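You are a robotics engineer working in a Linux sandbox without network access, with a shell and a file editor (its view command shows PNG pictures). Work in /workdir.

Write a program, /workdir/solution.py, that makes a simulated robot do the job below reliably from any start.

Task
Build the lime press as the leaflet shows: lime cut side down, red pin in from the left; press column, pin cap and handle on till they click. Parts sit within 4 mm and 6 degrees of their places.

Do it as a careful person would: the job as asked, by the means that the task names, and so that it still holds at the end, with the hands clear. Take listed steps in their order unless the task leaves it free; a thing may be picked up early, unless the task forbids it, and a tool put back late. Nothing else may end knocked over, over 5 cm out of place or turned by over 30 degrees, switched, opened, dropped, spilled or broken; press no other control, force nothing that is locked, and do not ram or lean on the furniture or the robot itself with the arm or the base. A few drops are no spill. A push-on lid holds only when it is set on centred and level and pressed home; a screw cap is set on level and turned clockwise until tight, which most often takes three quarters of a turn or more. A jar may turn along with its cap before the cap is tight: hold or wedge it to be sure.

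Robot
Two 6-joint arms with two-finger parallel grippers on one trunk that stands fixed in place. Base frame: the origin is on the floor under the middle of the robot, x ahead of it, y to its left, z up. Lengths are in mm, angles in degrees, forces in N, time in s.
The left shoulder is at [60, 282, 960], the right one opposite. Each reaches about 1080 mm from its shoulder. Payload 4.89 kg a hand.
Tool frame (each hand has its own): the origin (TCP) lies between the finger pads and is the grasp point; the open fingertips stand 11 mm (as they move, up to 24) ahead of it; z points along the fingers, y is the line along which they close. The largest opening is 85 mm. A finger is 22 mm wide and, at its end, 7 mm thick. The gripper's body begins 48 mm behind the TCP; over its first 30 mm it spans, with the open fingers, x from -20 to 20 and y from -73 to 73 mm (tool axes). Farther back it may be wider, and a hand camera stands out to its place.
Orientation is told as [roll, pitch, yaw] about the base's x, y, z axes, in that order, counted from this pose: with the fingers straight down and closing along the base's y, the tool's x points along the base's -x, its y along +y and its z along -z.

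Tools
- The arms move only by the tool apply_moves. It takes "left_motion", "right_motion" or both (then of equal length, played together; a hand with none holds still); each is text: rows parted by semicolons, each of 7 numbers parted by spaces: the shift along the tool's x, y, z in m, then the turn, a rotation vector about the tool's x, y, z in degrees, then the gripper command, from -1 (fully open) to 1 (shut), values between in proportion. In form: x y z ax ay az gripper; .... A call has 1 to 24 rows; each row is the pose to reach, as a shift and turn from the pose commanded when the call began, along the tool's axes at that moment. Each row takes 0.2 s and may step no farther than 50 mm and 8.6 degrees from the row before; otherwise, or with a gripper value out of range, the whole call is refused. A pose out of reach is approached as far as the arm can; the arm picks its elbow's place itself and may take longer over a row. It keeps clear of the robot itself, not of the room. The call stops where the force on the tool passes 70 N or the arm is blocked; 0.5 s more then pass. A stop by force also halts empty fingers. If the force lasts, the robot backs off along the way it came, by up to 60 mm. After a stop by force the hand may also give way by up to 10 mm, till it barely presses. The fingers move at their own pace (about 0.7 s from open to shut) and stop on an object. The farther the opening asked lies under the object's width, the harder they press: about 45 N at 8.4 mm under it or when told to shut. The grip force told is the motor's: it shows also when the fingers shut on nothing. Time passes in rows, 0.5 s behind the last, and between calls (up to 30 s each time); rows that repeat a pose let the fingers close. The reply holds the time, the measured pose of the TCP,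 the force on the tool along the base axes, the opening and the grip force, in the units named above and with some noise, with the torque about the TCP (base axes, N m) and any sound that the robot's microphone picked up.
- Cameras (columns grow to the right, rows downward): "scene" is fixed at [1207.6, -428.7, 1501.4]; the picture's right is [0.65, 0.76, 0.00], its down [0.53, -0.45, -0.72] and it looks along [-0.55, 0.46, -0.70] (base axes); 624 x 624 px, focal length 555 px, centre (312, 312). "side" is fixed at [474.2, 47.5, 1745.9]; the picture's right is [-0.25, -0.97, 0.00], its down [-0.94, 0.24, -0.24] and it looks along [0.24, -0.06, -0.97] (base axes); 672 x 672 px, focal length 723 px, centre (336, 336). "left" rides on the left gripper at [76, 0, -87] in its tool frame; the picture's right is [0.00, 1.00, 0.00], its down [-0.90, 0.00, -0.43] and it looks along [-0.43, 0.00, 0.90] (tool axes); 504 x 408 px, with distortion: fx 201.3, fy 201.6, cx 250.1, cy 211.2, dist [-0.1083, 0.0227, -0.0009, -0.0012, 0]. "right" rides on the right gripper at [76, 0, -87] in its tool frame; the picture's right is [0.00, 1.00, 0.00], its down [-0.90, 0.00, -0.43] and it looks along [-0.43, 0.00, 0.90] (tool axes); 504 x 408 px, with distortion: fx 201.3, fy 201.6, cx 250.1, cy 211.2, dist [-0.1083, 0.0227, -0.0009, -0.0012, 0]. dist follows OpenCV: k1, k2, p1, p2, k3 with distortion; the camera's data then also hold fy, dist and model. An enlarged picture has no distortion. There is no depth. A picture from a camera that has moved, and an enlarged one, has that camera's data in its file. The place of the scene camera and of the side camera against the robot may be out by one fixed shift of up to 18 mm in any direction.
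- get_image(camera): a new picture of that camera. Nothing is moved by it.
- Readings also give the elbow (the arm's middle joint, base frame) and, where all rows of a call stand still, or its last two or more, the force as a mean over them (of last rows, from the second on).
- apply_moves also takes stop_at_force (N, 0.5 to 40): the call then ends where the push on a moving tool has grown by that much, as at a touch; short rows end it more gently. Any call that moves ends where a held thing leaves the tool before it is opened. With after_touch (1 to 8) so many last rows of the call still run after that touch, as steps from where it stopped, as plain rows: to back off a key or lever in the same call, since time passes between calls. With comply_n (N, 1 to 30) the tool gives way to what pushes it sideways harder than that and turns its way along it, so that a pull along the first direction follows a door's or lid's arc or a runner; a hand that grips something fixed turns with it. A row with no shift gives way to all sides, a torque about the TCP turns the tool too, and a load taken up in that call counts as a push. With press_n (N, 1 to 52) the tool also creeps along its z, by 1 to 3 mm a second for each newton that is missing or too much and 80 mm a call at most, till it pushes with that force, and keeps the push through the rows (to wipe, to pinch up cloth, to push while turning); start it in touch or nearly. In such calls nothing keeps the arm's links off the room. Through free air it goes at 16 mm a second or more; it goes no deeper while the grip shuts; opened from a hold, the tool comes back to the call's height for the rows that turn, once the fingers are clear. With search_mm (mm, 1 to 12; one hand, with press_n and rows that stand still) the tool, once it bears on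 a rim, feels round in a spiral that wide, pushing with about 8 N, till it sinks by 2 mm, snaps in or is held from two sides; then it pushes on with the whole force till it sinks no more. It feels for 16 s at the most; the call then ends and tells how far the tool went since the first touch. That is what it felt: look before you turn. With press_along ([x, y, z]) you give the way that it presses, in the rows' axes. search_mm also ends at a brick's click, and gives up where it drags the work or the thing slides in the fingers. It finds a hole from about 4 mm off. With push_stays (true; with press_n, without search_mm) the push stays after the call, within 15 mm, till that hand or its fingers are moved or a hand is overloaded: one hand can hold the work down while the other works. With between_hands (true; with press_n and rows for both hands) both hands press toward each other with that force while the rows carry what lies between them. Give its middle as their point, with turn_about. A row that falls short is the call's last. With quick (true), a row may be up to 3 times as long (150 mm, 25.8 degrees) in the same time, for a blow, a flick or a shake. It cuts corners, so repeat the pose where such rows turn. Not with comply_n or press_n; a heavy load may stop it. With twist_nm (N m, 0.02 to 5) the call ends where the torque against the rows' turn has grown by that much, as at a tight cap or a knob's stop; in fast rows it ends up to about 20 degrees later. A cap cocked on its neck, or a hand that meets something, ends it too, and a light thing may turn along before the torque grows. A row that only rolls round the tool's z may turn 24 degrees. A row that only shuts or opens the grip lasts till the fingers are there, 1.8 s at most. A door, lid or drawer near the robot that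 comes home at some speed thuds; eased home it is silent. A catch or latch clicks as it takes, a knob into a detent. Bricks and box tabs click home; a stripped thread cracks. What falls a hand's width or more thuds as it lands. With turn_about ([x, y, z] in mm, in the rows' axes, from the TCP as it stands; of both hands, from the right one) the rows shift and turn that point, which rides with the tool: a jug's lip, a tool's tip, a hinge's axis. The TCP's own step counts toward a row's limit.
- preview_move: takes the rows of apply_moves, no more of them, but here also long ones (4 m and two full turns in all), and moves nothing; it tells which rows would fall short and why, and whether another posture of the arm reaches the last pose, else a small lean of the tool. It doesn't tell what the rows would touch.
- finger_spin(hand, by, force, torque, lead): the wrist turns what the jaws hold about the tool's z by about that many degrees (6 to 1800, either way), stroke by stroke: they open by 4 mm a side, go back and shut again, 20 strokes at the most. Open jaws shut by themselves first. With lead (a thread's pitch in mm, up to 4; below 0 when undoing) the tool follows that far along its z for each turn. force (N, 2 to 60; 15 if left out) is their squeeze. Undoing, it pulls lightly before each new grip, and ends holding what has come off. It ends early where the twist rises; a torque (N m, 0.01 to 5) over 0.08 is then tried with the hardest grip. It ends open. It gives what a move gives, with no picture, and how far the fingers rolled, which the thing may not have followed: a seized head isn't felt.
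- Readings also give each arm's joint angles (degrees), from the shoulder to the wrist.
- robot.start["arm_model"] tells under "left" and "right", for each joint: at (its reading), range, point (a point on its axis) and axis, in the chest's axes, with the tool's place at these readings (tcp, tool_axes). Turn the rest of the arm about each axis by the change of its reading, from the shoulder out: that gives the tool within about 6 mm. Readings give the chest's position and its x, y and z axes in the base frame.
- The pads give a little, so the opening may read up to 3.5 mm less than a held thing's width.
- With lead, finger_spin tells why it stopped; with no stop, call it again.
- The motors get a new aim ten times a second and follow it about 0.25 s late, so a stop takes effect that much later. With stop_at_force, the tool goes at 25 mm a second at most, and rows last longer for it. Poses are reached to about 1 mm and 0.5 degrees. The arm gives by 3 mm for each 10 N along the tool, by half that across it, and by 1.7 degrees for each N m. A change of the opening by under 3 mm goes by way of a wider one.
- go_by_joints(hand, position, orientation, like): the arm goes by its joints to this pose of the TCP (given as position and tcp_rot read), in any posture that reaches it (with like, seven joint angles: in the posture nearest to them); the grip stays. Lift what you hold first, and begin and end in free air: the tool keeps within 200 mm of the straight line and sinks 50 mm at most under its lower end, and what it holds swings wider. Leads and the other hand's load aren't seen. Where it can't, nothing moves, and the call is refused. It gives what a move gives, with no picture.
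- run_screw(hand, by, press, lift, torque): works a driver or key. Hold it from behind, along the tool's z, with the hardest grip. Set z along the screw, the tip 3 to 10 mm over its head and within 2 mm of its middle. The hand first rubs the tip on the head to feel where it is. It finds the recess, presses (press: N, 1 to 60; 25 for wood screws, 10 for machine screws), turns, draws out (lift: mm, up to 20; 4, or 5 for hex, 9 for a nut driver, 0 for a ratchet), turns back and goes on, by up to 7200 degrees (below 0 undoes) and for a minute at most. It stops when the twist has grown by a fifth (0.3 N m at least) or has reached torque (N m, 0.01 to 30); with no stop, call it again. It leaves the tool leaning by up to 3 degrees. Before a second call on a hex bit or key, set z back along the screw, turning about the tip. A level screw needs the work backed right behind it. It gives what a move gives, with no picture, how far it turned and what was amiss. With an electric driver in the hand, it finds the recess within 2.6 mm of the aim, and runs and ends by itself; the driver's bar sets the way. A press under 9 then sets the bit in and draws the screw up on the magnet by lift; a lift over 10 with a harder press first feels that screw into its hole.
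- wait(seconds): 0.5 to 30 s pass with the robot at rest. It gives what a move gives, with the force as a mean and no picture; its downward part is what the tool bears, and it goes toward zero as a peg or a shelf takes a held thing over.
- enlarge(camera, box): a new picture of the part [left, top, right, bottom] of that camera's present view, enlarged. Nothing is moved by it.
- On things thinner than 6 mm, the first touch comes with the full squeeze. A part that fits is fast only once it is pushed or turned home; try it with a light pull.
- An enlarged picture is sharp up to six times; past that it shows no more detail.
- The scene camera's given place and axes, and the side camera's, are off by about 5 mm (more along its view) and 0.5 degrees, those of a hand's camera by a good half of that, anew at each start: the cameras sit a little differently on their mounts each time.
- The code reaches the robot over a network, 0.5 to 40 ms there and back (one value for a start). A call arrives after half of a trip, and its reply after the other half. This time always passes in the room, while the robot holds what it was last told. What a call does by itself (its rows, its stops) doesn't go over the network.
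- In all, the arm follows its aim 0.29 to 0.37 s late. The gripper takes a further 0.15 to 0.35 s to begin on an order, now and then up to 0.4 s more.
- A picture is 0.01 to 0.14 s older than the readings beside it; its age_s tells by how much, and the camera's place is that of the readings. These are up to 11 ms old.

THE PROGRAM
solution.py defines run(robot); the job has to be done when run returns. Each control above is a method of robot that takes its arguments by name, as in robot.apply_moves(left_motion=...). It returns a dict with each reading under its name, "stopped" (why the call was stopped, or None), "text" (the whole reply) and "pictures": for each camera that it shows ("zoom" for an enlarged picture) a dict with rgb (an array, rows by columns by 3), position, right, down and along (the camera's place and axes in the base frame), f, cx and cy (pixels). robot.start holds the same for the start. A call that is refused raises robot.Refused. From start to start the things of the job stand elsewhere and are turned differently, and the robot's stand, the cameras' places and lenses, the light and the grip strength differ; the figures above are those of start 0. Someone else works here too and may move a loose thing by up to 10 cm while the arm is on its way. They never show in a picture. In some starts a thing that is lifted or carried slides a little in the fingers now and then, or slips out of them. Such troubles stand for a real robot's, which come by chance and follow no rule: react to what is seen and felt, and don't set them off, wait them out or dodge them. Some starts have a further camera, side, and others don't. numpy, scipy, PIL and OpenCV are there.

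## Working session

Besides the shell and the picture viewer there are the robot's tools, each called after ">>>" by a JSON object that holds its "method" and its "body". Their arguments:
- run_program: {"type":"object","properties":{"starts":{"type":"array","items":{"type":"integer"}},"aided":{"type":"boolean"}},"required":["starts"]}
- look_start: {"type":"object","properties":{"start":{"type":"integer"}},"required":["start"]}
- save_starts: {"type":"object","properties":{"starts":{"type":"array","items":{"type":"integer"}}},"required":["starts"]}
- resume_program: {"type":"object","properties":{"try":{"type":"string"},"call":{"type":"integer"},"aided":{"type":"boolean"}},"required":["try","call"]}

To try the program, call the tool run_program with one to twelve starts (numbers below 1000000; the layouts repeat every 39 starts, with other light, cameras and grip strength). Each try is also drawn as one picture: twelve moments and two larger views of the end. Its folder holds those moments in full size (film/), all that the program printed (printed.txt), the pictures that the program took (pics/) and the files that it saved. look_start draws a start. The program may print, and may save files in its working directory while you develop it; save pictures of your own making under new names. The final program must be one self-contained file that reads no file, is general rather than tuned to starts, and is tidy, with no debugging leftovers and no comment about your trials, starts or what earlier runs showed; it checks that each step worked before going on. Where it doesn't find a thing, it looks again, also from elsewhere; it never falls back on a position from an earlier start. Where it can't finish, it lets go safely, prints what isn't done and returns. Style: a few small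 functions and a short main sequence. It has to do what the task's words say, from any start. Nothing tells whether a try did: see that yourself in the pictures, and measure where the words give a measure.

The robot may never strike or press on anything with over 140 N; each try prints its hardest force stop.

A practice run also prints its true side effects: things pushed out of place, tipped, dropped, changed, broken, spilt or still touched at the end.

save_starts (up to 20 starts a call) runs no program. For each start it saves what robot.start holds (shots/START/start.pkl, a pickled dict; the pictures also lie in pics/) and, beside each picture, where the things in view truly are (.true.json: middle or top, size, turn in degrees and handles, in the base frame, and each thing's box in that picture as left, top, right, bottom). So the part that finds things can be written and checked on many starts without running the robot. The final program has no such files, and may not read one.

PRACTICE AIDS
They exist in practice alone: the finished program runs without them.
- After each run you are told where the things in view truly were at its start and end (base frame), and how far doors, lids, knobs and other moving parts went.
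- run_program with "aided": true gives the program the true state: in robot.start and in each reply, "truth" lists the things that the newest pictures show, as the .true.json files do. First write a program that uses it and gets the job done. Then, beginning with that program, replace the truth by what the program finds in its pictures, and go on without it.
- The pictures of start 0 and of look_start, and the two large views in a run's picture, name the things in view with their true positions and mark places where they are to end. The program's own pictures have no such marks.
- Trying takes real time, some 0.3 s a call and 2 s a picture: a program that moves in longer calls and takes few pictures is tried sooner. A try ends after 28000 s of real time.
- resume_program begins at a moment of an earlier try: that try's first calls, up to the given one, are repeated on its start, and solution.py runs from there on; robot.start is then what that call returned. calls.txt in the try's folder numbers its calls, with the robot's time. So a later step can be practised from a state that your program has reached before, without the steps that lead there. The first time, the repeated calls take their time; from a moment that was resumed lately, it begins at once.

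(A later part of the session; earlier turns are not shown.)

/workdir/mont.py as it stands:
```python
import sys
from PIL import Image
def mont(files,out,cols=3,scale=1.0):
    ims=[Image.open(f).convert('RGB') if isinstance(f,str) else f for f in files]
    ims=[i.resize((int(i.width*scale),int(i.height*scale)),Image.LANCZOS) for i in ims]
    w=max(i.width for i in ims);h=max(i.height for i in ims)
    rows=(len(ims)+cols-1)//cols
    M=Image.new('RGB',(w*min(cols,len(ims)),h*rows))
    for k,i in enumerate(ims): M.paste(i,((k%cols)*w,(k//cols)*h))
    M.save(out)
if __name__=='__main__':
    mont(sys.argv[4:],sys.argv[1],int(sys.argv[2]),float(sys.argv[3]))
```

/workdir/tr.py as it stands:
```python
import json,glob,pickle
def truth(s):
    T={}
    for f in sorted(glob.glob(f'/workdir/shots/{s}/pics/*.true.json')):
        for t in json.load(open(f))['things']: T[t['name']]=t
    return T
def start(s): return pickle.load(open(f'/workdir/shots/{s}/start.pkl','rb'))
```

```bash
cd /workdir; cat > x_lib.py <<'E'
import numpy as np, time, pickle
from scipy.spatial.transform import Rotation as Rot
DOWN=np.diag([-1.,1,-1])
def unit(v): v=np.asarray(v,float); return v/np.linalg.norm(v)
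def rot(axis,deg): return Rot.from_rotvec(np.radians(deg)*unit(axis)).as_matrix()
X,Y,Z=np.eye(3)
def tool(yaw=0,tilt=0,spin=0): return rot(Z,yaw)@rot(Y,-tilt)@rot(Z,spin)@DOWN
def wrist(h,p,z):
    s=1 if h=='left' else -1
    W=np.asarray(p)-242*z-[60,420*s,960]
    psi=np.arctan2(W[1],W[0])+s*np.arcsin(134.3/np.hypot(W[0],W[1]))
    et=np.array([-np.sin(psi),np.cos(psi),0]); er=np.array([np.cos(psi),np.sin(psi),0])
    a=unit(np.cross(z,et)); w=W-100*a
    return np.hypot(w@er,w[2]),a
def elbow_reach(h,p,R):
    d,a=wrist(h,p,R[:,2])
    return d,np.degrees(np.arctan2(np.cross(a,-R[:,0])@-R[:,2],a@-R[:,0]))
def path(h,p0,R0,p1,R1,step):
    j0,j1=elbow_reach(h,p0,R0)[1],elbow_reach(h,p1,R1)[1]
    if np.linalg.norm(Rot.from_matrix(R0.T@R1).as_rotvec(degrees=True))<20 and abs(j0-j1)<60:
        at=lambda f:(p0+f*(p1-p0),R0@Rot.from_rotvec(f*Rot.from_matrix(R0.T@R1).as_rotvec()).as_matrix())
    else:
        def at(f):
            p=p0+f*(p1-p0); z=unit(R0[:,2]*(1-f)+R1[:,2]*f)
            x=-rot(-z,j0+f*(j1-j0))@wrist(h,p,z)[1]
            return p,np.c_[x,np.cross(z,x),z]
    n=max(1,int(np.ceil(np.linalg.norm(p1-p0)/step)))
    while True:
        P=[at(i/n) for i in range(n+1)]
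        if all(Rot.from_matrix(a[1].T@b[1]).magnitude()<np.radians(8.4) for a,b in zip(P,P[1:])): return P[1:]
        n+=1
class Bot:
    def __init__(s,robot):
        s.r=robot; s.last=robot.start; s.truth={}; s.note(robot.start)
        s.grip={h:(1 if robot.start[h+'_grip_force']>5 else 1-2*min(85,robot.start[h+'_finger_gap'])/85) for h in('left','right')}
    def note(s,r):
        if 'left_position' in r: s.last=r
        for t in r.get('truth',[]) or []: s.truth[t['name']]=t
        return r
    def pose(s,h):
        return np.array(s.last[h+'_position']),Rot.from_euler('xyz',s.last[h+'_tcp_rot'],degrees=True).as_matrix()@DOWN
    def rows(s,h,P,**kw):
        p0,R0=s.pose(h)
        for i in range(0,len(P),20):
            rows=';'.join('%.5f %.5f %.5f %.3f %.3f %.3f %.3f'%(*(R0.T@(p-p0)/1000),*Rot.from_matrix(R0.T@R).as_rotvec(degrees=True),s.grip[h]) for p,R in P[i:i+20])
            r=s.note(s.r.apply_moves(**{h+'_motion':rows},**kw))
            if r['stopped']: break
            p0,R0=P[i:i+20][-1]
        return r
    def move(s,h,p=None,R=None,gap=None,step=48,hold=0,via=(),**kw):
        p0,R0=s.pose(h)
        p=p0 if p is None else np.asarray(p,float); R=R0 if R is None else R
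        if gap is not None: s.grip[h]=float(np.clip(1-2*gap/85,-1,1))
        P=[]
        for q,Q in list(via)+[(p,R)]:
            q=np.asarray(q,float); P+=path(h,p0,R0,q,Q,step); p0,R0=q,Q
        return s.rows(h,P+[P[-1]]*hold,**kw)
    def by(s,h,d,**kw): return s.move(h,s.pose(h)[0]+d,**kw)
    def fly(s,h,p,R,z=950,**kw):
        q,Q=s.pose(h)
        return s.move(h,p,R,via=[([q[0],q[1],max(q[2],z)],Q),([p[0],p[1],max(p[2],z)],R)],**kw)
    def say(s,h,tag=''):
        r=s.last
        print(tag,h[0],'t',r['clock'],r[h+'_position'],r[h+'_tcp_rot'],'F',r.get(h+'_mean force',r[h+'_ft_force']),'T',r[h+'_wrist_torque'],'gap',r[h+'_finger_gap'],r[h+'_grip_force'],(r['stopped'] or '')[:70],[l for l in r['text'].split('\n') if not l.startswith(('left','right','chest','clock','stopped in'))])
CAMP=np.array([76.,0,-87]); CAMR=np.array([[0,1,0],[-.9026,0,-.4304],[-.4304,0,.9026]])
def view_pose(target,R,dist,off=12):
    ray=R@(CAMR[2]*np.cos(np.radians(off))-CAMR[1]*np.sin(np.radians(off)))
    return np.asarray(target)-dist*ray-R@CAMP
def zoom(b,h,target,radius):
    p,R=b.pose(h); c=CAMR@(R.T@(np.asarray(target)-p)-CAMP)
    x=c[:2]/c[2]; r2=x@x; uv=x*(1-.1083*r2+.0227*r2*r2)*201.4+[250.1,211.2]
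    k=max(34,radius/c[2]*201.4)
    box=[uv[0]-k*1.235,uv[1]-k,uv[0]+k*1.235,uv[1]+k]
    box=[int(round(v)) for v in np.clip(box,0,[504,408,504,408])]
    return b.note(b.r.enlarge(camera=h,box=box))['pictures']['zoom']
E
cat x_lib.py > solution.py; cat >> solution.py <<'E'
def run(robot):
    b=Bot(robot); T=pickle.loads(TRUTH); t0=time.time()
    def look(h,name,rad,views,dz=0):
        c=np.array(T[name])+[0,0,dz]
        for yaw,tilt,dist in views:
            R=tool(yaw,tilt); p=view_pose(c,R,dist)
            d,j7=elbow_reach(h,p,R)
            if d>795 or abs(j7)>165 or p[2]<830: print('skip',name,yaw,tilt,d,j7,p); continue
            b.fly(h,p,R,z=930,hold=2)
            z=zoom(b,h,c,rad)
            print(name,yaw,tilt,np.round(p-b.pose(h)[0],1),b.last['stopped'],b.last['clock'],round(time.time()-t0))
    look('left','pivot pin',34,[(0,35,260)])
    look('left','press funnel',36,[(0,20,220),(-40,30,240),(30,40,300),(0,45,320)])
    b.fly('left',[600,330,1050],tool())
    look('right','press lever',75,[(0,0,200),(0,35,260),(90,0,200),(90,40,290),(-90,0,200)])
    look('right','pin cap',25,[(-90,30,260),(0,0,190),(0,35,260),(90,0,190)])
    look('right','lever handle',42,[(140,30,260),(90,0,190),(0,0,190)])
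    look('right','juice beaker',42,[(0,0,200),(0,35,260),(90,0,200)])
    look('right','press strainer',34,[(90,0,190),(0,0,190),(0,35,260)])
    look('right','key lime half',30,[(60,35,300),(90,0,260)])
    look('right','press base',105,[(90,0,260),(0,0,260),(-90,0,260)])
    b.fly('right',[600,-180,1020],tool(90,60))
    b.fly('left',[650,130,1020],tool(0))
    robot.get_image(camera='right')
    b.fly('left',[650,130,1020],tool(90))
    robot.get_image(camera='right')
    b.move('left',gap=30,hold=4)
    robot.get_image(camera='right'); robot.get_image(camera='scene')
    for tgt in ([700,150,1000],[703,150,1000],[700,100,990]):
        for i in range(4):
            b.move('left',tgt,tool(90),hold=1); b.say('left')
E
python3 - >> solution.py <<'E'
from tr import *
print('TRUTH=',pickle.dumps({n:t['centre'] for n,t in truth(0).items()}))
E
```

```text
(no output)
```

>>> {"method": "run_program", "body": {"starts": [0]}}

```text
start 0: the program ran to its end; ended at 121 s after 79 calls; force stops 0; side effects: none; picture: runs/007_start0/film.png
truly, at the start (base frame, mm): press base middle [803.0, 11.0, 749.0], turned -101.0 degrees; juice beaker middle [814.0, -309.0, 766.0], turned -137.0 degrees; ring bracket middle [732.0, 260.0, 762.0], turned 98.0 degrees; press funnel middle [952.0, 211.0, 756.0], turned -95.0 degrees; press strainer middle [706.0, -361.0, 748.0], turned -83.0 degrees; key lime half middle [635.0, -40.0, 751.0], turned -61.0 degrees; press lever middle [801.0, -125.0, 759.0], turned -90.0 degrees; pivot pin middle [702.0, 161.0, 756.0], turned 90.0 degrees; press column middle [638.0, 41.0, 812.0], turned 52.0 degrees; pin cap middle [674.0, -135.0, 756.0], turned 92.0 degrees; lever handle middle [702.0, -185.0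, 757.0], turned -90.0 degrees; left press parts tray middle [762.0, 210.0, 754.0], turned -90.0 degrees; right press parts tray middle [762.0, -180.0, 748.0], turned -90.0 degrees
truly, at the end (base frame, mm): press base middle [803.0, 11.0, 749.0], turned -101.0 degrees; juice beaker middle [814.0, -309.0, 766.0], turned -137.0 degrees; ring bracket middle [732.0, 260.0, 762.0], turned 98.0 degrees; press funnel middle [952.0, 211.0, 756.0], turned -95.0 degrees; press strainer middle [706.0, -361.0, 748.0], turned -83.0 degrees; key lime half middle [635.0, -40.0, 751.0], turned -61.0 degrees; press lever middle [801.0, -125.0, 759.0], turned -90.0 degrees; pivot pin middle [702.0, 161.0, 756.0], turned 90.0 degrees; press column middle [638.0, 41.0, 812.0], turned 52.0 degrees; pin cap middle [674.0, -135.0, 756.0], turned 92.0 degrees; lever handle middle [702.0, -185.0, 757.0], turned -90.0 degrees; left press parts tray middle [762.0, 210.0, 754.0], turned -90.0 degrees; right press parts tray middle [762.0, -180.0, 748.0], turned -90.0 degrees; lime press leaflet middle [1108.0, 45.0, 873.0], turned -93.0 degrees
8 12
press funnel 30 40 [-0.4  1.6 -0.9] None 11.1 17
press funnel 0 45 [-0.2 -0.4  0.6] None 13.4 21
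press lever 0 0 [-0.7  2.1  0.2] None 19.0 28
press lever 0 35 [-0.5 -2.4  0.7] None 21.7 33
press lever 90 0 [ 0.7 -1.9 -2.8] None 25.8 39
press lever 90 40 [0.2 1.  2.6] None 28.5 43
press lever -90 0 [ 0.3  1.3 -2.2] None 35.4 53
pin cap -90 30 [-1.6  0.6  2.8] None 37.9 56
pin cap 0 0 [ 2.1  0.2 -0.9] None 42.0 61
pin cap 0 35 [-1.4 -1.3 -1.1] None 44.7 66
pin cap 90 0 [ 2.4  0.8 -0.4] None 48.8 72
lever handle 140 30 [-1.6 -0.2  2.2] None 51.8 76
lever handle 90 0 [ 0.6 -0.  -1.7] None 55.1 81
lever handle 0 0 [-0.9  0.8 -0.2] None 59.2 86
juice beaker 0 0 [-0.3 -0.2  2.3] None 61.9 90
juice beaker 0 35 [ 1.1 -0.1 -1.2] None 64.5 93
juice beaker 90 0 [-0.2  1.9  0.4] None 68.7 99
press strainer 90 0 [ 0.1 -1.3 -1.3] None 71.2 103
press strainer 0 0 [-0.1 -0.5 -0.3] None 75.3 109
press strainer 0 35 [ 1.6 -0.5  1.1] None 77.9 113
key lime half 60 35 [-2.5 -0.   1. ] None 81.0 117
key lime half 90 0 [ 0.  -1.7 -0.8] None 83.7 121
press base 90 0 [-1.5  0.5  2.1] None 85.9 125
press base 0 0 [ 1.   0.3 -0.8] None 89.6 130
press base -90 0 [ 0.4 -0.1 -0.5] None 93.3 133
 l t 109.2 [699.1, 150.1, 999.8] [-0.3, 0.1, 89.7] F [-0.5, -0.1, -0.2] T [-0.01, 0.01, 0.01] gap 29.9 0.0  []
 l t 110.2 [699.8, 149.7, 1000.6] [0.1, -0.2, 90.2] F [1.0, -0.5, 0.2] T [0.0, -0.02, -0.02] gap 29.9 0.1  []
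 l t 111.3 [700.4, 150.1, 1001.0] [0.1, -0.2, 90.2] F [-0.6, 0.2, 0.3] T [0.0, -0.01, 0.0] gap 29.9 0.0  []
 l t 112.3 [700.1, 149.5, 998.9] [0.0, 0.5, 89.7] F [-0.5, -0.3, -0.2] T [-0.03, -0.03, 0.05] gap 29.9 0.0  []
 l t 113.3 [703.2, 149.8, 999.8] [0.1, -0.2, 90.2] F [-0.5, 0.3, 0.5] T [-0.01, 0.0, 0.0] gap 29.9 0.0  []
 l t 114.4 [703.4, 150.6, 999.9] [-0.3, 0.1, 89.7] F [0.0, 0.8, 0.8] T [-0.02, -0.03, 0.0] gap 29.9 0.1  []
 l t 115.4 [702.9, 149.8, 999.9] [0.1, -0.2, 90.2] F [0.6, 0.8, 1.0] T [-0.02, -0.01, 0.03] gap 29.9 0.0  []
 l t 116.5 [702.9, 149.7, 999.9] [0.1, -0.2, 90.2] F [0.1, 0.0, 0.8] T [-0.01, 0.0, -0.01] gap 29.9 0.1  []
 l t 117.7 [699.8, 100.4, 989.8] [0.0, 0.4, 89.7] F [0.0, 0.4, -0.6] T [-0.02, -0.01, 0.0] gap 29.9 0.0  []
 l t 118.8 [700.3, 101.3, 989.5] [0.1, -0.1, 90.1] F [-0.4, 0.7, -0.4] T [0.02, -0.01, 0.01] gap 29.9 0.0  []
 l t 119.8 [699.7, 99.0, 990.6] [0.1, -0.1, 90.0] F [-0.7, -1.1, -0.5] T [-0.04, 0.03, -0.03] gap 29.9 0.1  []
 l t 120.8 [700.3, 99.8, 990.8] [-0.3, 0.3, 90.0] F [-0.3, -0.9, -0.7] T [0.01, 0.0, -0.03] gap 29.9 0.0  []
```

```bash
cd /workdir; head -30 runs/007*/printed.txt; ls runs/006*/pics runs/007*/pics | grep png | tr '\n' ' '
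```

```text
pivot pin 0 35 [-0.5 -0.7  1.4] None 2.5 4
press funnel 0 20 [-0.6 -1.1 -2.8] None 5.4 9
press funnel -40 30 [ 0.8 -0.6  2.4] None 7.8 12
press funnel 30 40 [-0.4  1.6 -0.9] None 11.1 17
press funnel 0 45 [-0.2 -0.4  0.6] None 13.4 21
press lever 0 0 [-0.7  2.1  0.2] None 19.0 28
press lever 0 35 [-0.5 -2.4  0.7] None 21.7 33
press lever 90 0 [ 0.7 -1.9 -2.8] None 25.8 39
press lever 90 40 [0.2 1.  2.6] None 28.5 43
press lever -90 0 [ 0.3  1.3 -2.2] None 35.4 53
pin cap -90 30 [-1.6  0.6  2.8] None 37.9 56
pin cap 0 0 [ 2.1  0.2 -0.9] None 42.0 61
pin cap 0 35 [-1.4 -1.3 -1.1] None 44.7 66
pin cap 90 0 [ 2.4  0.8 -0.4] None 48.8 72
lever handle 140 30 [-1.6 -0.2  2.2] None 51.8 76
lever handle 90 0 [ 0.6 -0.  -1.7] None 55.1 81
lever handle 0 0 [-0.9  0.8 -0.2] None 59.2 86
juice beaker 0 0 [-0.3 -0.2  2.3] None 61.9 90
juice beaker 0 35 [ 1.1 -0.1 -1.2] None 64.5 93
juice beaker 90 0 [-0.2  1.9  0.4] None 68.7 99
press strainer 90 0 [ 0.1 -1.3 -1.3] None 71.2 103
press strainer 0 0 [-0.1 -0.5 -0.3] None 75.3 109
press strainer 0 35 [ 1.6 -0.5  1.1] None 77.9 113
key lime half 60 35 [-2.5 -0.   1. ] None 81.0 117
key lime half 90 0 [ 0.  -1.7 -0.8] None 83.7 121
press base 90 0 [-1.5  0.5  2.1] None 85.9 125
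press base 0 0 [ 1.   0.3 -0.8] None 89.6 130
press base -90 0 [ 0.4 -0.1 -0.5] None 93.3 133
 l t 109.2 [699.1, 150.1, 999.8] [-0.3, 0.1, 89.7] F [-0.5, -0.1, -0.2] T [-0.01, 0.01, 0.01] gap 29.9 0.0  []
 l t 110.2 [699.8, 149.7, 1000.6] [0.1, -0.2, 90.2] F [1.0, -0.5, 0.2] T [0.0, -0.02, -0.02] gap 29.9 0.1  []
000_left.png 000_right.png 000_scene.png 000_side.png 005_zoom.png 010_zoom.png 014_zoom.png 019_zoom.png 024_zoom.png 029_zoom.png 034_zoom.png 039_zoom.png 044_zoom.png 049_zoom.png 054_zoom.png 059_zoom.png 064_zoom.png 069_zoom.png 074_zoom.png 079_zoom.png 084_zoom.png 089_zoom.png 093_zoom.png 098_zoom.png 103_zoom.png 000_left.png 000_right.png 000_scene.png 000_side.png 002_zoom.png 005_zoom.png 007_zoom.png 010_zoom.png 012_zoom.png 016_zoom.png 018_zoom.png 021_zoom.png 023_zoom.png 027_zoom.png 029_zoom.png 032_zoom.png 034_zoom.png 037_zoom.png 039_zoom.png 042_zoom.png 044_zoom.png 047_zoom.png 049_zoom.png 052_zoom.png 054_zoom.png 057_zoom.png 059_zoom.png 062_zoom.png 064_zoom.png 066_zoom.png 069_zoom.png 071_zoom.png 076_right.png 079_right.png 081_right.png 082_scene.png 
```

```bash
cd /workdir; A=runs/006_start0/pics; B=runs/007_start0/pics; python3 mont.py v/a.png 4 1 $A/0{34,39,44,49,54,59,64,69,79,84,89,93}_zoom.png $A/103_zoom.png $B/0{02,07,12}_zoom.png;  python3 mont.py v/b.png 4 1 $B/0{16,18,23,29,34,39,42,49,59,62}_zoom.png $B/076_right.png $B/079_right.png $B/081_right.png
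```

```text
(no output)
```

View /workdir/v/a.png

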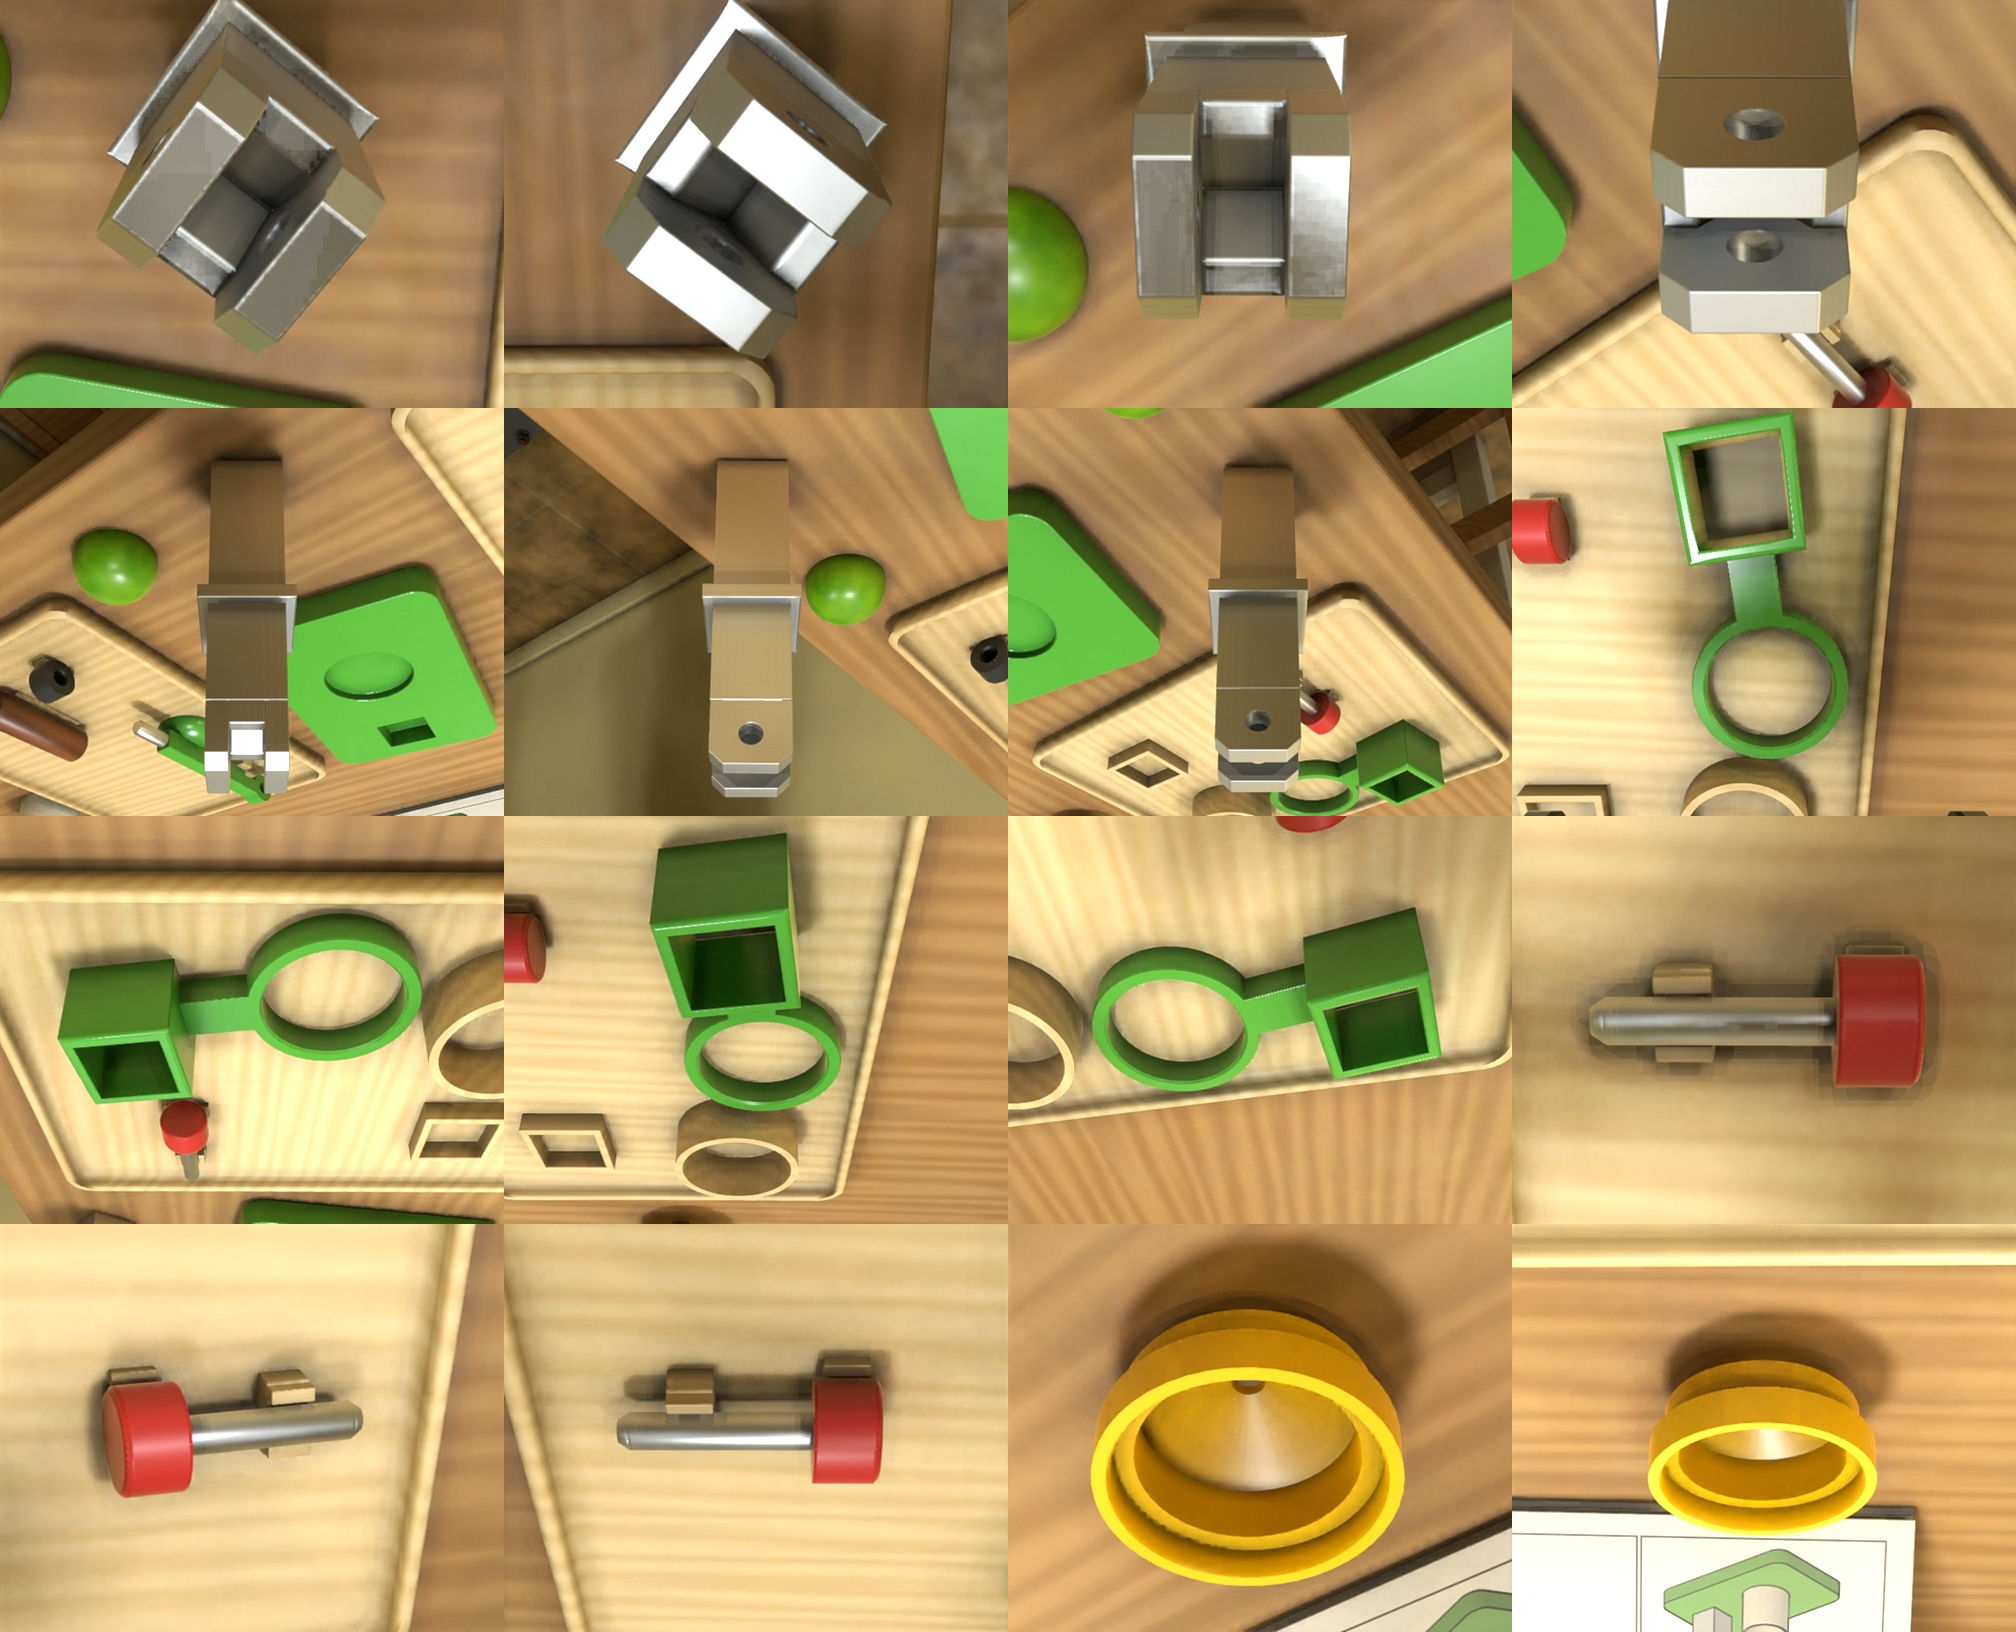

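View /workdir/v/b.png

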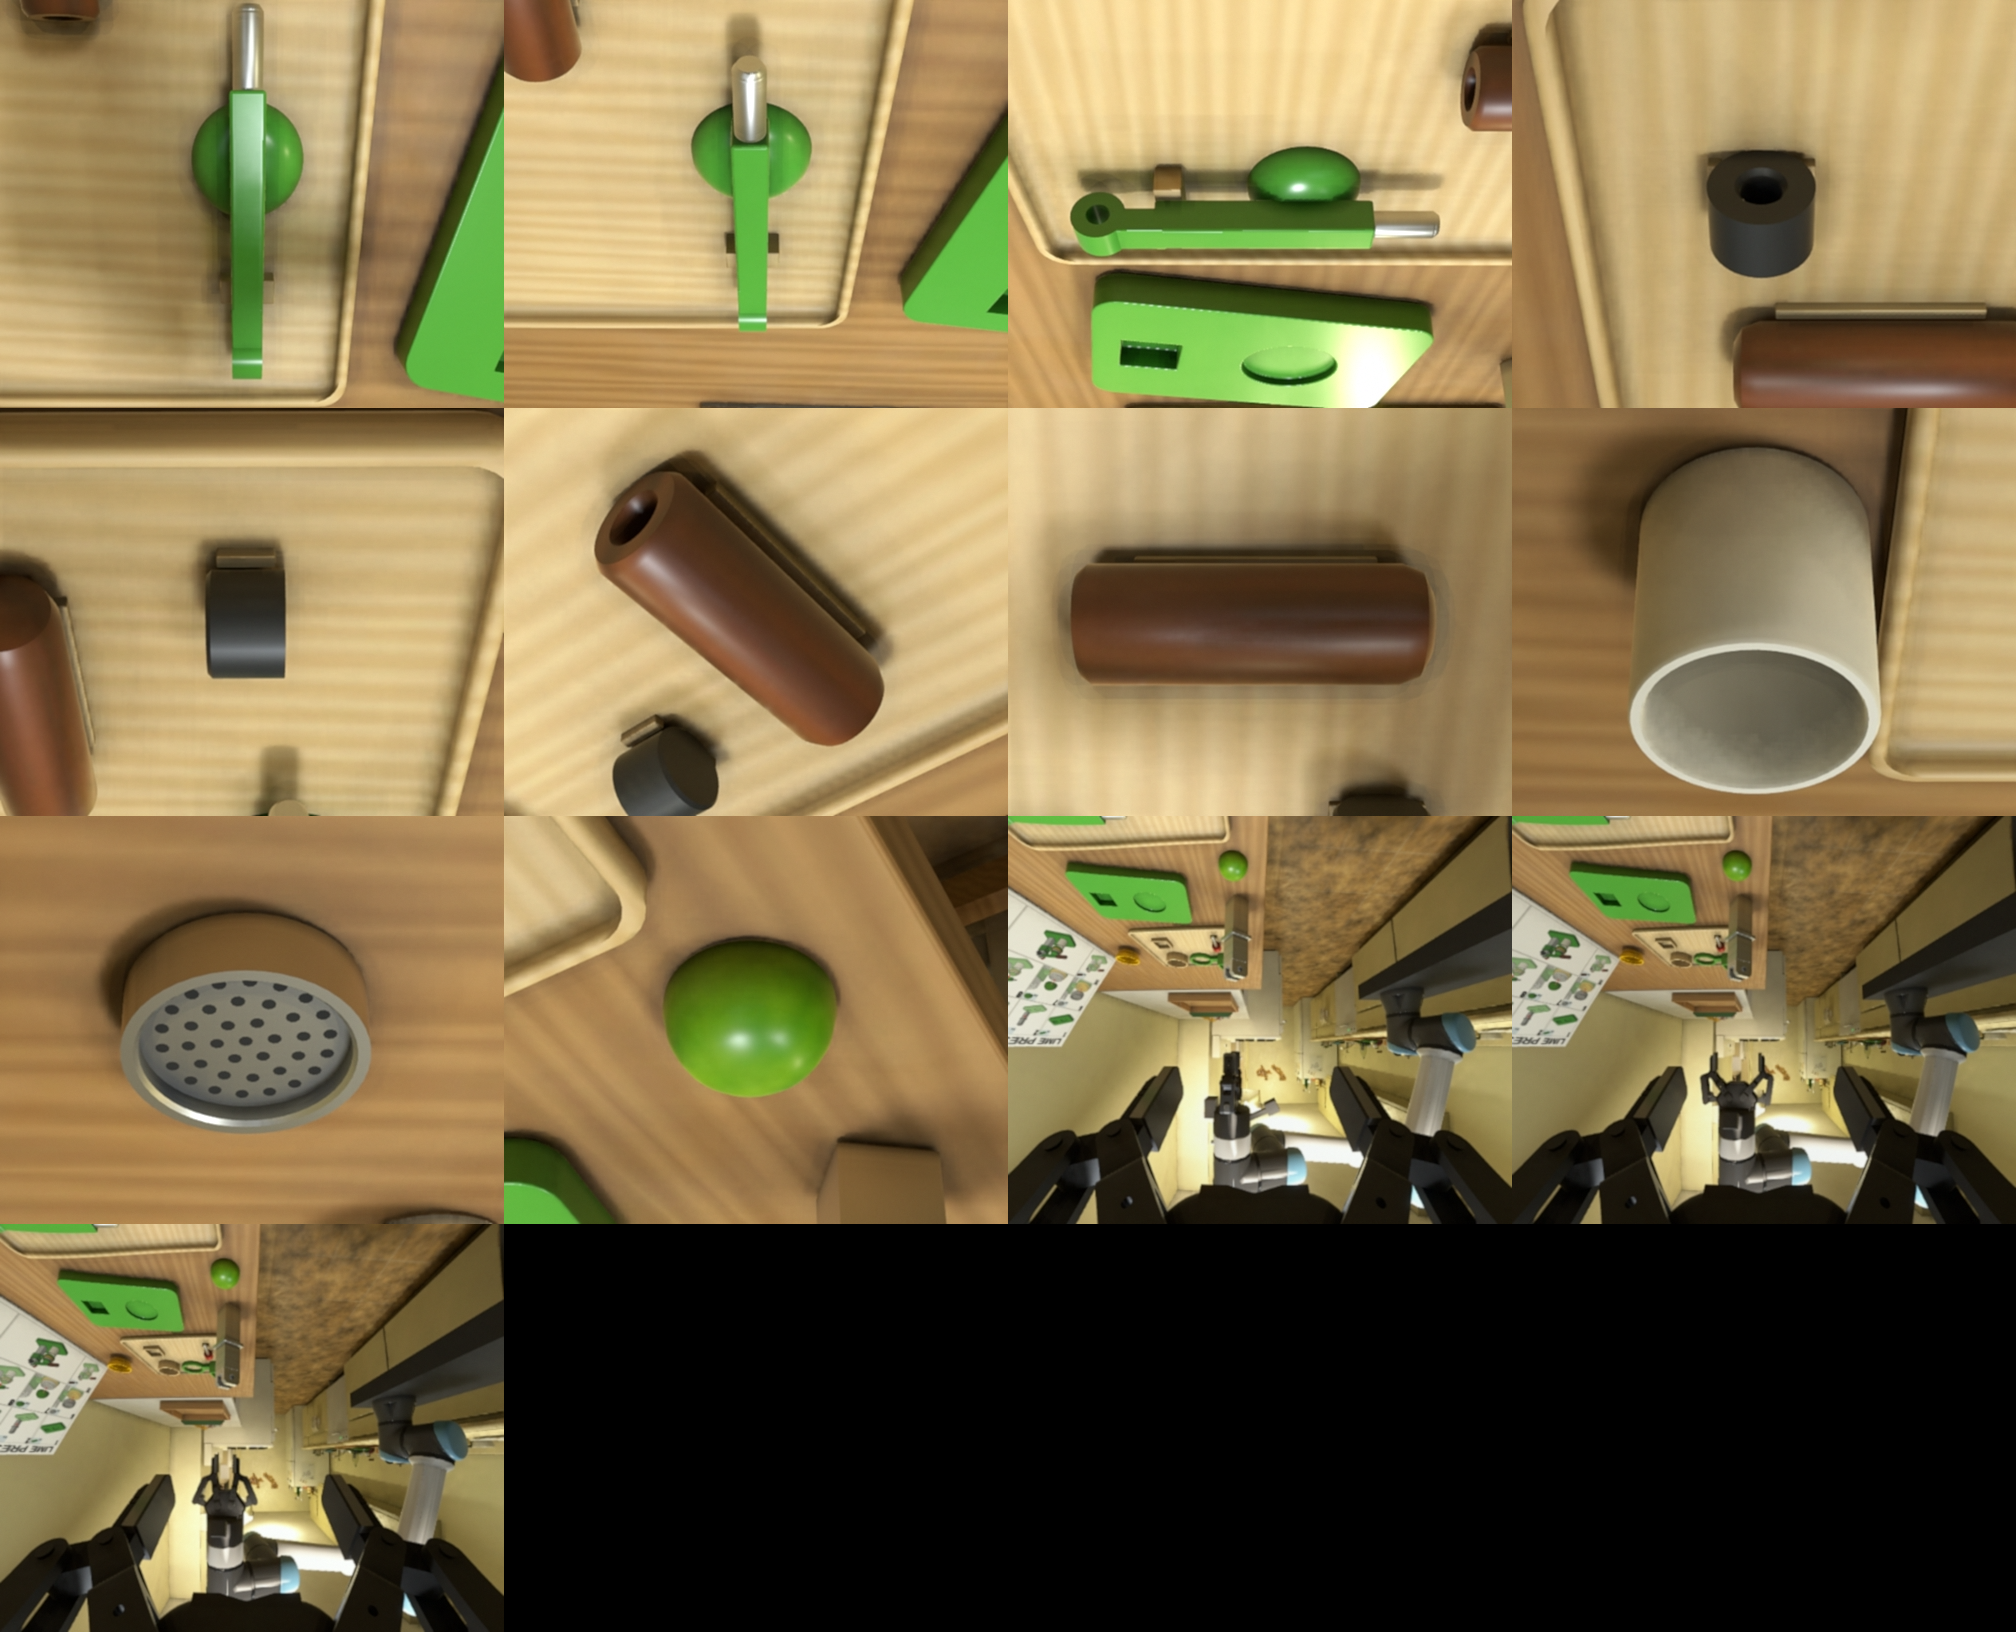

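```bash
cd /workdir; mkdir -p src; cat > src/a_geom.py <<'E'
import itertools

import cv2
import numpy as np
from scipy.spatial.transform import Rotation

X, Y, Z = np.eye(3)
inv = np.linalg.inv
norm = np.linalg.norm


class Trouble(Exception):
    """A step did not work."""


# ---------------------------------------------------------------- poses (4 x 4, mm)

def unit(v):
    return np.asarray(v, float) / norm(v)


def frame(axes=np.eye(3), origin=(0, 0, 0)):
    pose = np.eye(4)
    pose[:3, :3], pose[:3, 3] = axes, origin
    return pose


def shift(*v):
    return frame(origin=np.ravel(v))


def turn(axis, degrees):
    return frame(Rotation.from_rotvec(np.multiply(axis, degrees), degrees=True).as_matrix())


def nudge(step):
    """The pose for three shifts (mm) and a rotation vector (degrees)."""
    return shift(step[:3]) @ turn(step[3:], 1)


def difference(a, b):
    """The step, in a's axes, for which a @ nudge(step) is b."""
    rel = inv(a) @ b
    return np.r_[rel[:3, 3], Rotation.from_matrix(rel[:3, :3]).as_rotvec(degrees=True)]


def apply(pose, points):
    return np.asarray(points) @ pose[:3, :3].T + pose[:3, 3]


def angle(a, b):
    return np.degrees(np.arctan2(norm(np.cross(a, b)), np.dot(a, b)))


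def heading(v):
    return np.degrees(np.arctan2(v[1], v[0]))

E
cat > src/b_shape.py <<'E'

# ---------------------------------------------------------------- shapes

def circle(sides=36):
    a = np.linspace(0, 2 * np.pi, sides, endpoint=False)
    return np.c_[np.cos(a), np.sin(a)]


SQUARE = np.array([(1., -1), (1, 1), (-1, 1), (-1, -1)])
ALONG_X, ALONG_Y = turn(Y, 90), turn(X, -90)


def rounded(half_x, half_y, radius):
    arcs = [np.radians(np.linspace(-90, 0, 7) + 90 * i) for i in range(4)]
    return np.vstack([corner * (half_x - radius, half_y - radius) + radius * np.c_[np.cos(a), np.sin(a)]
                      for corner, a in zip(SQUARE, arcs)])


def loft(outline, profile, place=np.eye(4)):
    """A surface as a grid of points: the outline at each (scale, height) of the profile."""
    return np.array([apply(place, np.c_[outline * s, np.full(len(outline), h)]) for s, h in profile])


def prism(outline, low, high, place=np.eye(4)):
    return loft(np.array(outline, float), [(0, low), (1, low), (1, high), (0, high)], place)


def box(x, y, z):
    return prism(SQUARE * (np.ptp(x) / 2, np.ptp(y) / 2), *z, shift(np.mean(x), np.mean(y), 0))


def lathe(profile, place=np.eye(4)):
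    return loft(circle(), profile, place)


def dome(radius, height, start=0):
    return [(radius * np.cos(a), height * np.sin(a)) for a in np.radians(np.arange(start, 91, 10))]


class Shape:
    """Triangles, and points along their edges with the normals of the faces to both sides."""

    def __init__(self, *grids, spacing=2.0):
        triangles, edges = [], []
        for g in grids:
            beside = np.roll(g, -1, 1)
            normal = np.cross(beside[1:] - g[:-1], g[1:] - beside[:-1])
            normal /= norm(normal, axis=2, keepdims=True) + 1e-9
            triangles += [np.stack([g[:-1], beside[:-1], g[1:]], 2), np.stack([beside[:-1], beside[1:], g[1:]], 2)]
            rims = np.concatenate([-normal[:1], normal, -normal[-1:]])
            edges += [np.stack([g, beside, rims[:-1], rims[1:]], 2),
                      np.stack([g[:-1], g[1:], np.roll(normal, 1, 1), normal], 2)]
        triangles = np.concatenate([t.reshape(-1, 3, 3) for t in triangles])
        area = norm(np.cross(triangles[:, 1] - triangles[:, 0], triangles[:, 2] - triangles[:, 0]), axis=1)
        self.triangles = triangles[area > 1e-4]
        start, end, left, right = np.concatenate([e.reshape(-1, 4, 3) for e in edges]).transpose(1, 0, 2)
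        length = norm(end - start, axis=1)
        count = np.where((length > 1e-3) & ((left * right).sum(1) < 0.99999), np.ceil(length / spacing), 0).astype(int)
        edge = np.repeat(np.arange(len(count)), count)
        along = np.concatenate([(np.arange(n) + 0.5) / n for n in count if n])
        self.points = start[edge] + along[:, None] * (end - start)[edge]
        self.tangents = (end - start)[edge] / length[edge, None]
        self.left, self.right = left[edge], right[edge]
        self.sharp = (self.left * self.right).sum(1) < 0.8

    def edges(self, eye, screens=np.zeros((0, 3, 3))):
        """Points and tangents of the creases and outlines that are visible from the eye."""
        rays = eye - self.points
        a, b = (rays * self.left).sum(1) > 0, (rays * self.right).sum(1) > 0
        drawn = np.flatnonzero((a != b) | (self.sharp & a))
        drawn = drawn[~hidden(self.points[drawn], eye, np.concatenate([self.triangles, screens]))]
        return self.points[drawn], self.tangents[drawn]


def hidden(points, eye, triangles):
    """Which points lie behind one of the triangles, as seen from the eye."""
    corners, rays = (triangles - eye).astype(np.float32), (points - eye).astype(np.float32)
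    sides = np.cross(np.roll(corners, -1, 1), np.roll(corners, -2, 1))
    volume = (corners[:, 0] * sides[:, 0]).sum(1)
    sides = sides[abs(volume) > 1e-3] / volume[abs(volume) > 1e-3, None, None]
    a, b, c = (rays @ sides[:, i].T for i in range(3))
    return ((a >= 0) & (b >= 0) & (c >= 0) & (a + b + c > 1 + 0.8 / norm(rays, axis=1)[:, None])).any(1)

E
cat > src/c_fit.py <<'E'

# ---------------------------------------------------------------- pictures and edge fitting

class View:
    """An undistorted picture; its camera's given pose is corrected by mounts[camera]."""

    def __init__(self, camera, picture, mounts, screens=np.zeros((0, 3, 3))):
        self.camera, self.mounts, self.screens, self.rgb = camera, mounts, screens, picture["rgb"]
        axes = Rotation.from_matrix(np.c_[picture["right"], picture["down"], picture["along"]])
        self.given = frame(axes.as_matrix(), picture["position"])
        self.f, self.centre = picture["f"], np.array([picture["cx"], picture["cy"]]) - 0.5
        self.tone = np.log(cv2.GaussianBlur(self.rgb.astype(np.float32), (0, 0), 1.0) + 25)

    @property
    def pose(self):
        return self.given @ nudge(self.mounts[self.camera])

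    def project(self, points):
        local = apply(inv(self.pose), points)
        return self.f * local[..., :2] / np.maximum(local[..., 2:], 1) + self.centre

    def covers(self, pixels, margin=2):
        return ((pixels >= margin) & (pixels < np.array(self.rgb.shape[1::-1]) - 1 - margin)).all(-1)

    def outline(self, shape, pose):
        """The shape's visible edge points (own frame), their pixels and the edges' normals in the picture."""
        back = inv(pose)
        points, tangents = shape.edges(apply(back, self.pose[:3, 3]), apply(back, self.screens))
        pixels = self.project(apply(pose, points))
        along = self.project(apply(pose, points + tangents)) - pixels
        length = norm(along, axis=1)
        keep = self.covers(pixels) & (length > 0.25 * self.scale(pose))
        return points[keep], pixels[keep], (along[:, ::-1] * (1, -1))[keep] / length[keep, None]

    def scale(self, pose):
        """Pixels per mm at that place."""
        return self.f / max(apply(inv(self.pose), pose[:3, 3])[2], 50)

    def nearest_edges(self, pixels, normals, reach):
        """How far along each normal the likeliest edge lies (px), and how sure that edge is (0 to 1)."""
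        steps = np.arange(-np.ceil(reach) - 2, np.ceil(reach) + 3)
        line = pixels[:, None] + steps[:, None] * normals[:, None]
        aside = 1.5 * (normals[:, ::-1] * (1, -1))[:, None]
        tone = sum(sample(self.tone, line + k * aside) for k in (-1, 0, 1)) / 3
        slope = norm(tone[:, 2:] - tone[:, :-2], axis=2)
        before, here, after = slope[:, :-2], slope[:, 1:-1], slope[:, 2:]
        sure = np.where((here > before) & (here >= after), here ** 2 / (here ** 2 + 0.12 ** 2), 0)
        where = steps[2:-2] + 0.5 * (before - after) / np.minimum(before - 2 * here + after, -1e-6)
        best = np.arange(len(pixels)), (sure * np.exp(-(steps[2:-2] / reach) ** 2)).argmax(1)
        return np.where(sure[best] > 0, where[best], 0), sure[best]


def sample(image, pixels):
    grid = pixels.astype(np.float32)
    return cv2.remap(image, grid[..., 0], grid[..., 1], cv2.INTER_LINEAR, borderMode=cv2.BORDER_REPLICATE)


def motion_terms(levers, pulls):
    """How a measure with these gradients changes as its points shift (per mm) and turn (per degree)."""
    return np.c_[pulls, np.radians(np.cross(levers, pulls))]


def edge_equations(view, shape, pose, reach):
    """Per edge point: its miss (mm), its weight, and the miss's slopes by the pose and by the camera's mount."""
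    points, pixels, normals = view.outline(shape, pose)
    if not len(points):
        return np.zeros(0), np.zeros(0), np.zeros((0, 6)), np.zeros((0, 6))
    scale, to_camera = view.scale(pose), inv(view.pose) @ pose
    reach = max(reach * scale, 2.0)
    miss, sure = view.nearest_edges(pixels, normals, reach)
    local = apply(to_camera, points)
    pulls = np.c_[normals, -(normals * local[:, :2]).sum(1) / local[:, 2]] * view.f / local[:, 2:] / scale
    weight = sure / (1 + (miss / (0.4 * reach)) ** 2)
    return miss / scale, weight, motion_terms(points, pulls @ to_camera[:3, :3]), -motion_terms(local, pulls)


def fit(shape, pose, views, spread, reaches=(4, 3, 2, 1.5, 1, 0.7, 0.7), calibrate=()):
    """The pose that lays the shape's edges on those in the views.

    spread tells how far (mm, degrees, own axes) the first guess may be off; the mounts of the cameras
    named in calibrate are adjusted along with the pose.
    """
    guess = pose
    prior = 1 / np.r_[np.maximum(spread, 1e-3), np.tile(MOUNT_SPREAD, len(calibrate))] ** 2
    for reach in reaches:
        off = np.concatenate([-difference(pose, guess)] + [views[0].mounts[c] for c in calibrate])
        lhs, rhs = np.diag(prior), -prior * off
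        for view in views:
            miss, weight, by_pose, by_mount = edge_equations(view, shape, pose, reach)
            slopes = np.hstack([by_pose] + [by_mount * (view.camera == c) for c in calibrate])
            weight = weight / EDGE_NOISE ** 2
            lhs, rhs = lhs + slopes.T * weight @ slopes, rhs + slopes.T @ (weight * miss)
        step = np.linalg.solve(lhs, rhs)
        pose = pose @ nudge(step[:6])
        for i, camera in enumerate(calibrate, 1):
            views[0].mounts[camera] += step[6 * i:6 * i + 6]
    return pose


def agreement(shape, pose, views, reach=1.0):
    """The share of the shape's visible edges that the views show where the pose puts them."""
    weights = np.concatenate([edge_equations(view, shape, pose, reach)[1] for view in views])
    return weights.sum() / max(len(weights), 20)


MOUNT_SPREAD = np.array([2.5, 2.5, 2.5, 0.3, 0.3, 0.3])
EDGE_NOISE = 0.6

E
cat > dev.py <<'E'
import glob, json, pickle, os
from PIL import Image
def load_src(names=None):
    G=globals()
    for f in sorted(glob.glob('/workdir/src/*.py')):
        if names is None or os.path.basename(f)[0] in names: exec(compile(open(f).read(),f,'exec'),G)
load_src()
np.set_printoptions(precision=2,suppress=True,linewidth=160)
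def pic(path):
    p=json.load(open(path[:-4]+'.json')); p['rgb']=np.array(Image.open(path).convert('RGB')); return p
def draw(view,items,k=2,crop=None):
    im=cv2.resize(view.rgb,None,fx=k,fy=k,interpolation=cv2.INTER_CUBIC)
    allp=[]
    for shape,pose in items:
        _,px,_=view.outline(shape,pose); allp.append(px)
        for u in (px+.5)*k-.5: cv2.circle(im,(int(round(u[0]*8)),int(round(u[1]*8))),8,(255,0,255),-1,cv2.LINE_AA,3)
    im=Image.fromarray(im)
    if crop is not None and len(np.vstack(allp)):
        a=np.vstack(allp)*k; im=im.crop((*(a.min(0)-crop).astype(int),*(a.max(0)+crop).astype(int)))
    return im
from mont import mont
def show(p): return np.r_[p[:3,3],Rotation.from_matrix(p[:3,:3]).as_euler('xyz',degrees=True)]
E
cat > m1.py <<'E'
from dev import *
from scipy.optimize import least_squares
A='runs/006_start0/pics/%03d_zoom.png';B='runs/007_start0/pics/%03d_zoom.png'
mounts={'left':np.zeros(6),'right':np.zeros(6)}
V=lambda c,f,l:[View(c,pic(f%i),mounts) for i in l]
def measure(make,dims,pose,views,free,calibrate=(),reaches=(3,2,1.5,1,.7,.7,.5,.5),fix=(),verbose=True):
    keys=[k for k in dims if k not in fix]
    for reach in reaches:
        s=Shape(*make(**dims)); 
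        Js=[];r=[];w=[]
        ds={}
        for k in keys:
            s2=Shape(*make(**{**dims,k:dims[k]+1e-5}))
            ds[k]=(s2.points-s.points)/1e-5 if s2.points.shape==s.points.shape else 0*s.points
        from scipy.spatial import cKDTree
        tree=cKDTree(s.points)
        for v in views:
            miss,wt,bp,bm=edge_equations(v,s,pose,reach)
            idx=tree.query(v.outline(s,pose)[0])[1]
            Js.append(np.hstack([bp]+[bm*(v.camera==c) for c in calibrate]+[(ds[k][idx]*bp[:,:3]).sum(1)[:,None] for k in keys])); r.append(miss); w.append(wt/.36)
        J=np.vstack(Js);r=np.concatenate(r);w=np.concatenate(w)
        prior=1/np.r_[np.maximum(free,1e-3),np.tile(MOUNT_SPREAD,len(calibrate)),np.full(len(keys),1.)]**2
        off=np.concatenate([np.zeros(6)]+[mounts[c] for c in calibrate]+[np.zeros(len(keys))])
        st=np.linalg.solve(np.diag(prior)+J.T*w@J,J.T@(w*r)-prior*off)
        pose=pose@nudge(st[:6])
        for i,c in enumerate(calibrate,1): mounts[c]+=st[6*i:6*i+6]
        for k,d in zip(keys,st[6+6*len(calibrate):]): dims[k]+=d
    s=Shape(*make(**dims))
    print(make.__name__,show(pose),{k:round(float(v),2) for k,v in dims.items()},'rms %.2f'%np.sqrt((w*r*r).sum()/w.sum()),[round(float(agreement(s,pose,[v])),2) for v in views])
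    return s,pose
def base(hx,hy,r,top,sx,sh,rx,rr):
    return [prism(rounded(hx,hy,r),-top,0),loft(SQUARE,[(sh,0),(sh,-3)],shift(sx,0,0)),lathe([(rr,0),(rr,-3)],shift(rx,0,0))]
vb=V('left',A,[5,10,14,19,24,29])+V('right',B,[66,69,71])
if __name__=='__main__':
    d=dict(hx=85.01,hy=55.01,r=14.01,top=17.5,sx=55.01,sh=15.9,rx=-15.01,rr=26.01)
    pose=shift(803,11,757.5)@turn(Z,-11)
    s=Shape(*base(**d)); pose=fit(s,pose,vb,[10,10,5,0,0,5],reaches=(8,6,4,3,2),calibrate=('left','right'))
    s,pose=measure(base,d,pose,vb,[5,5,5,0,0,5],('left','right'))
    print(mounts); pickle.dump(mounts,open('mounts0.pkl','wb'))
    for v in vb: print(difference(pose,fit(s,pose,[v],[5,5,5,0,0,5])))
    mont([draw(v,[(s,pose)],crop=15) for v in (vb[0],vb[4])],'v/a.png',2)
E
python3 m1.py
```

```text
base [802.88  10.87 757.48   0.    -0.   -11.65] {'hx': 84.74, 'hy': 54.8, 'r': 13.7, 'top': 18.19, 'sx': 54.96, 'sh': 15.44, 'rx': -18.92, 'rr': 25.3} rms 0.28 [0.69, 0.64, 0.6, 0.6, 0.67, 0.63, 0.43, 0.63, 0.42]
{'left': array([ 3.58,  0.67, -0.24, -0.02, -0.47,  0.32]), 'right': array([-3.6 , -2.32,  8.36,  0.22,  0.74,  0.52])}
[ 0.14 -0.14  0.22 -0.   -0.   -0.1 ]
[ 0.21  0.02 -0.    0.    0.    0.09]
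[-0.13 -0.22 -0.32 -0.   -0.    0.17]
[-0.11 -0.15  0.16  0.    0.   -0.  ]
[ 0.14  0.01 -0.11 -0.   -0.   -0.03]
[-0.09 -0.16  0.36  0.   -0.    0.05]
[-0.07  1.52 -0.09  0.    0.    0.1 ]
[-0.17  0.18  0.19  0.   -0.    0.13]
[-1.23  0.09  0.08 -0.   -0.   -0.04]
```

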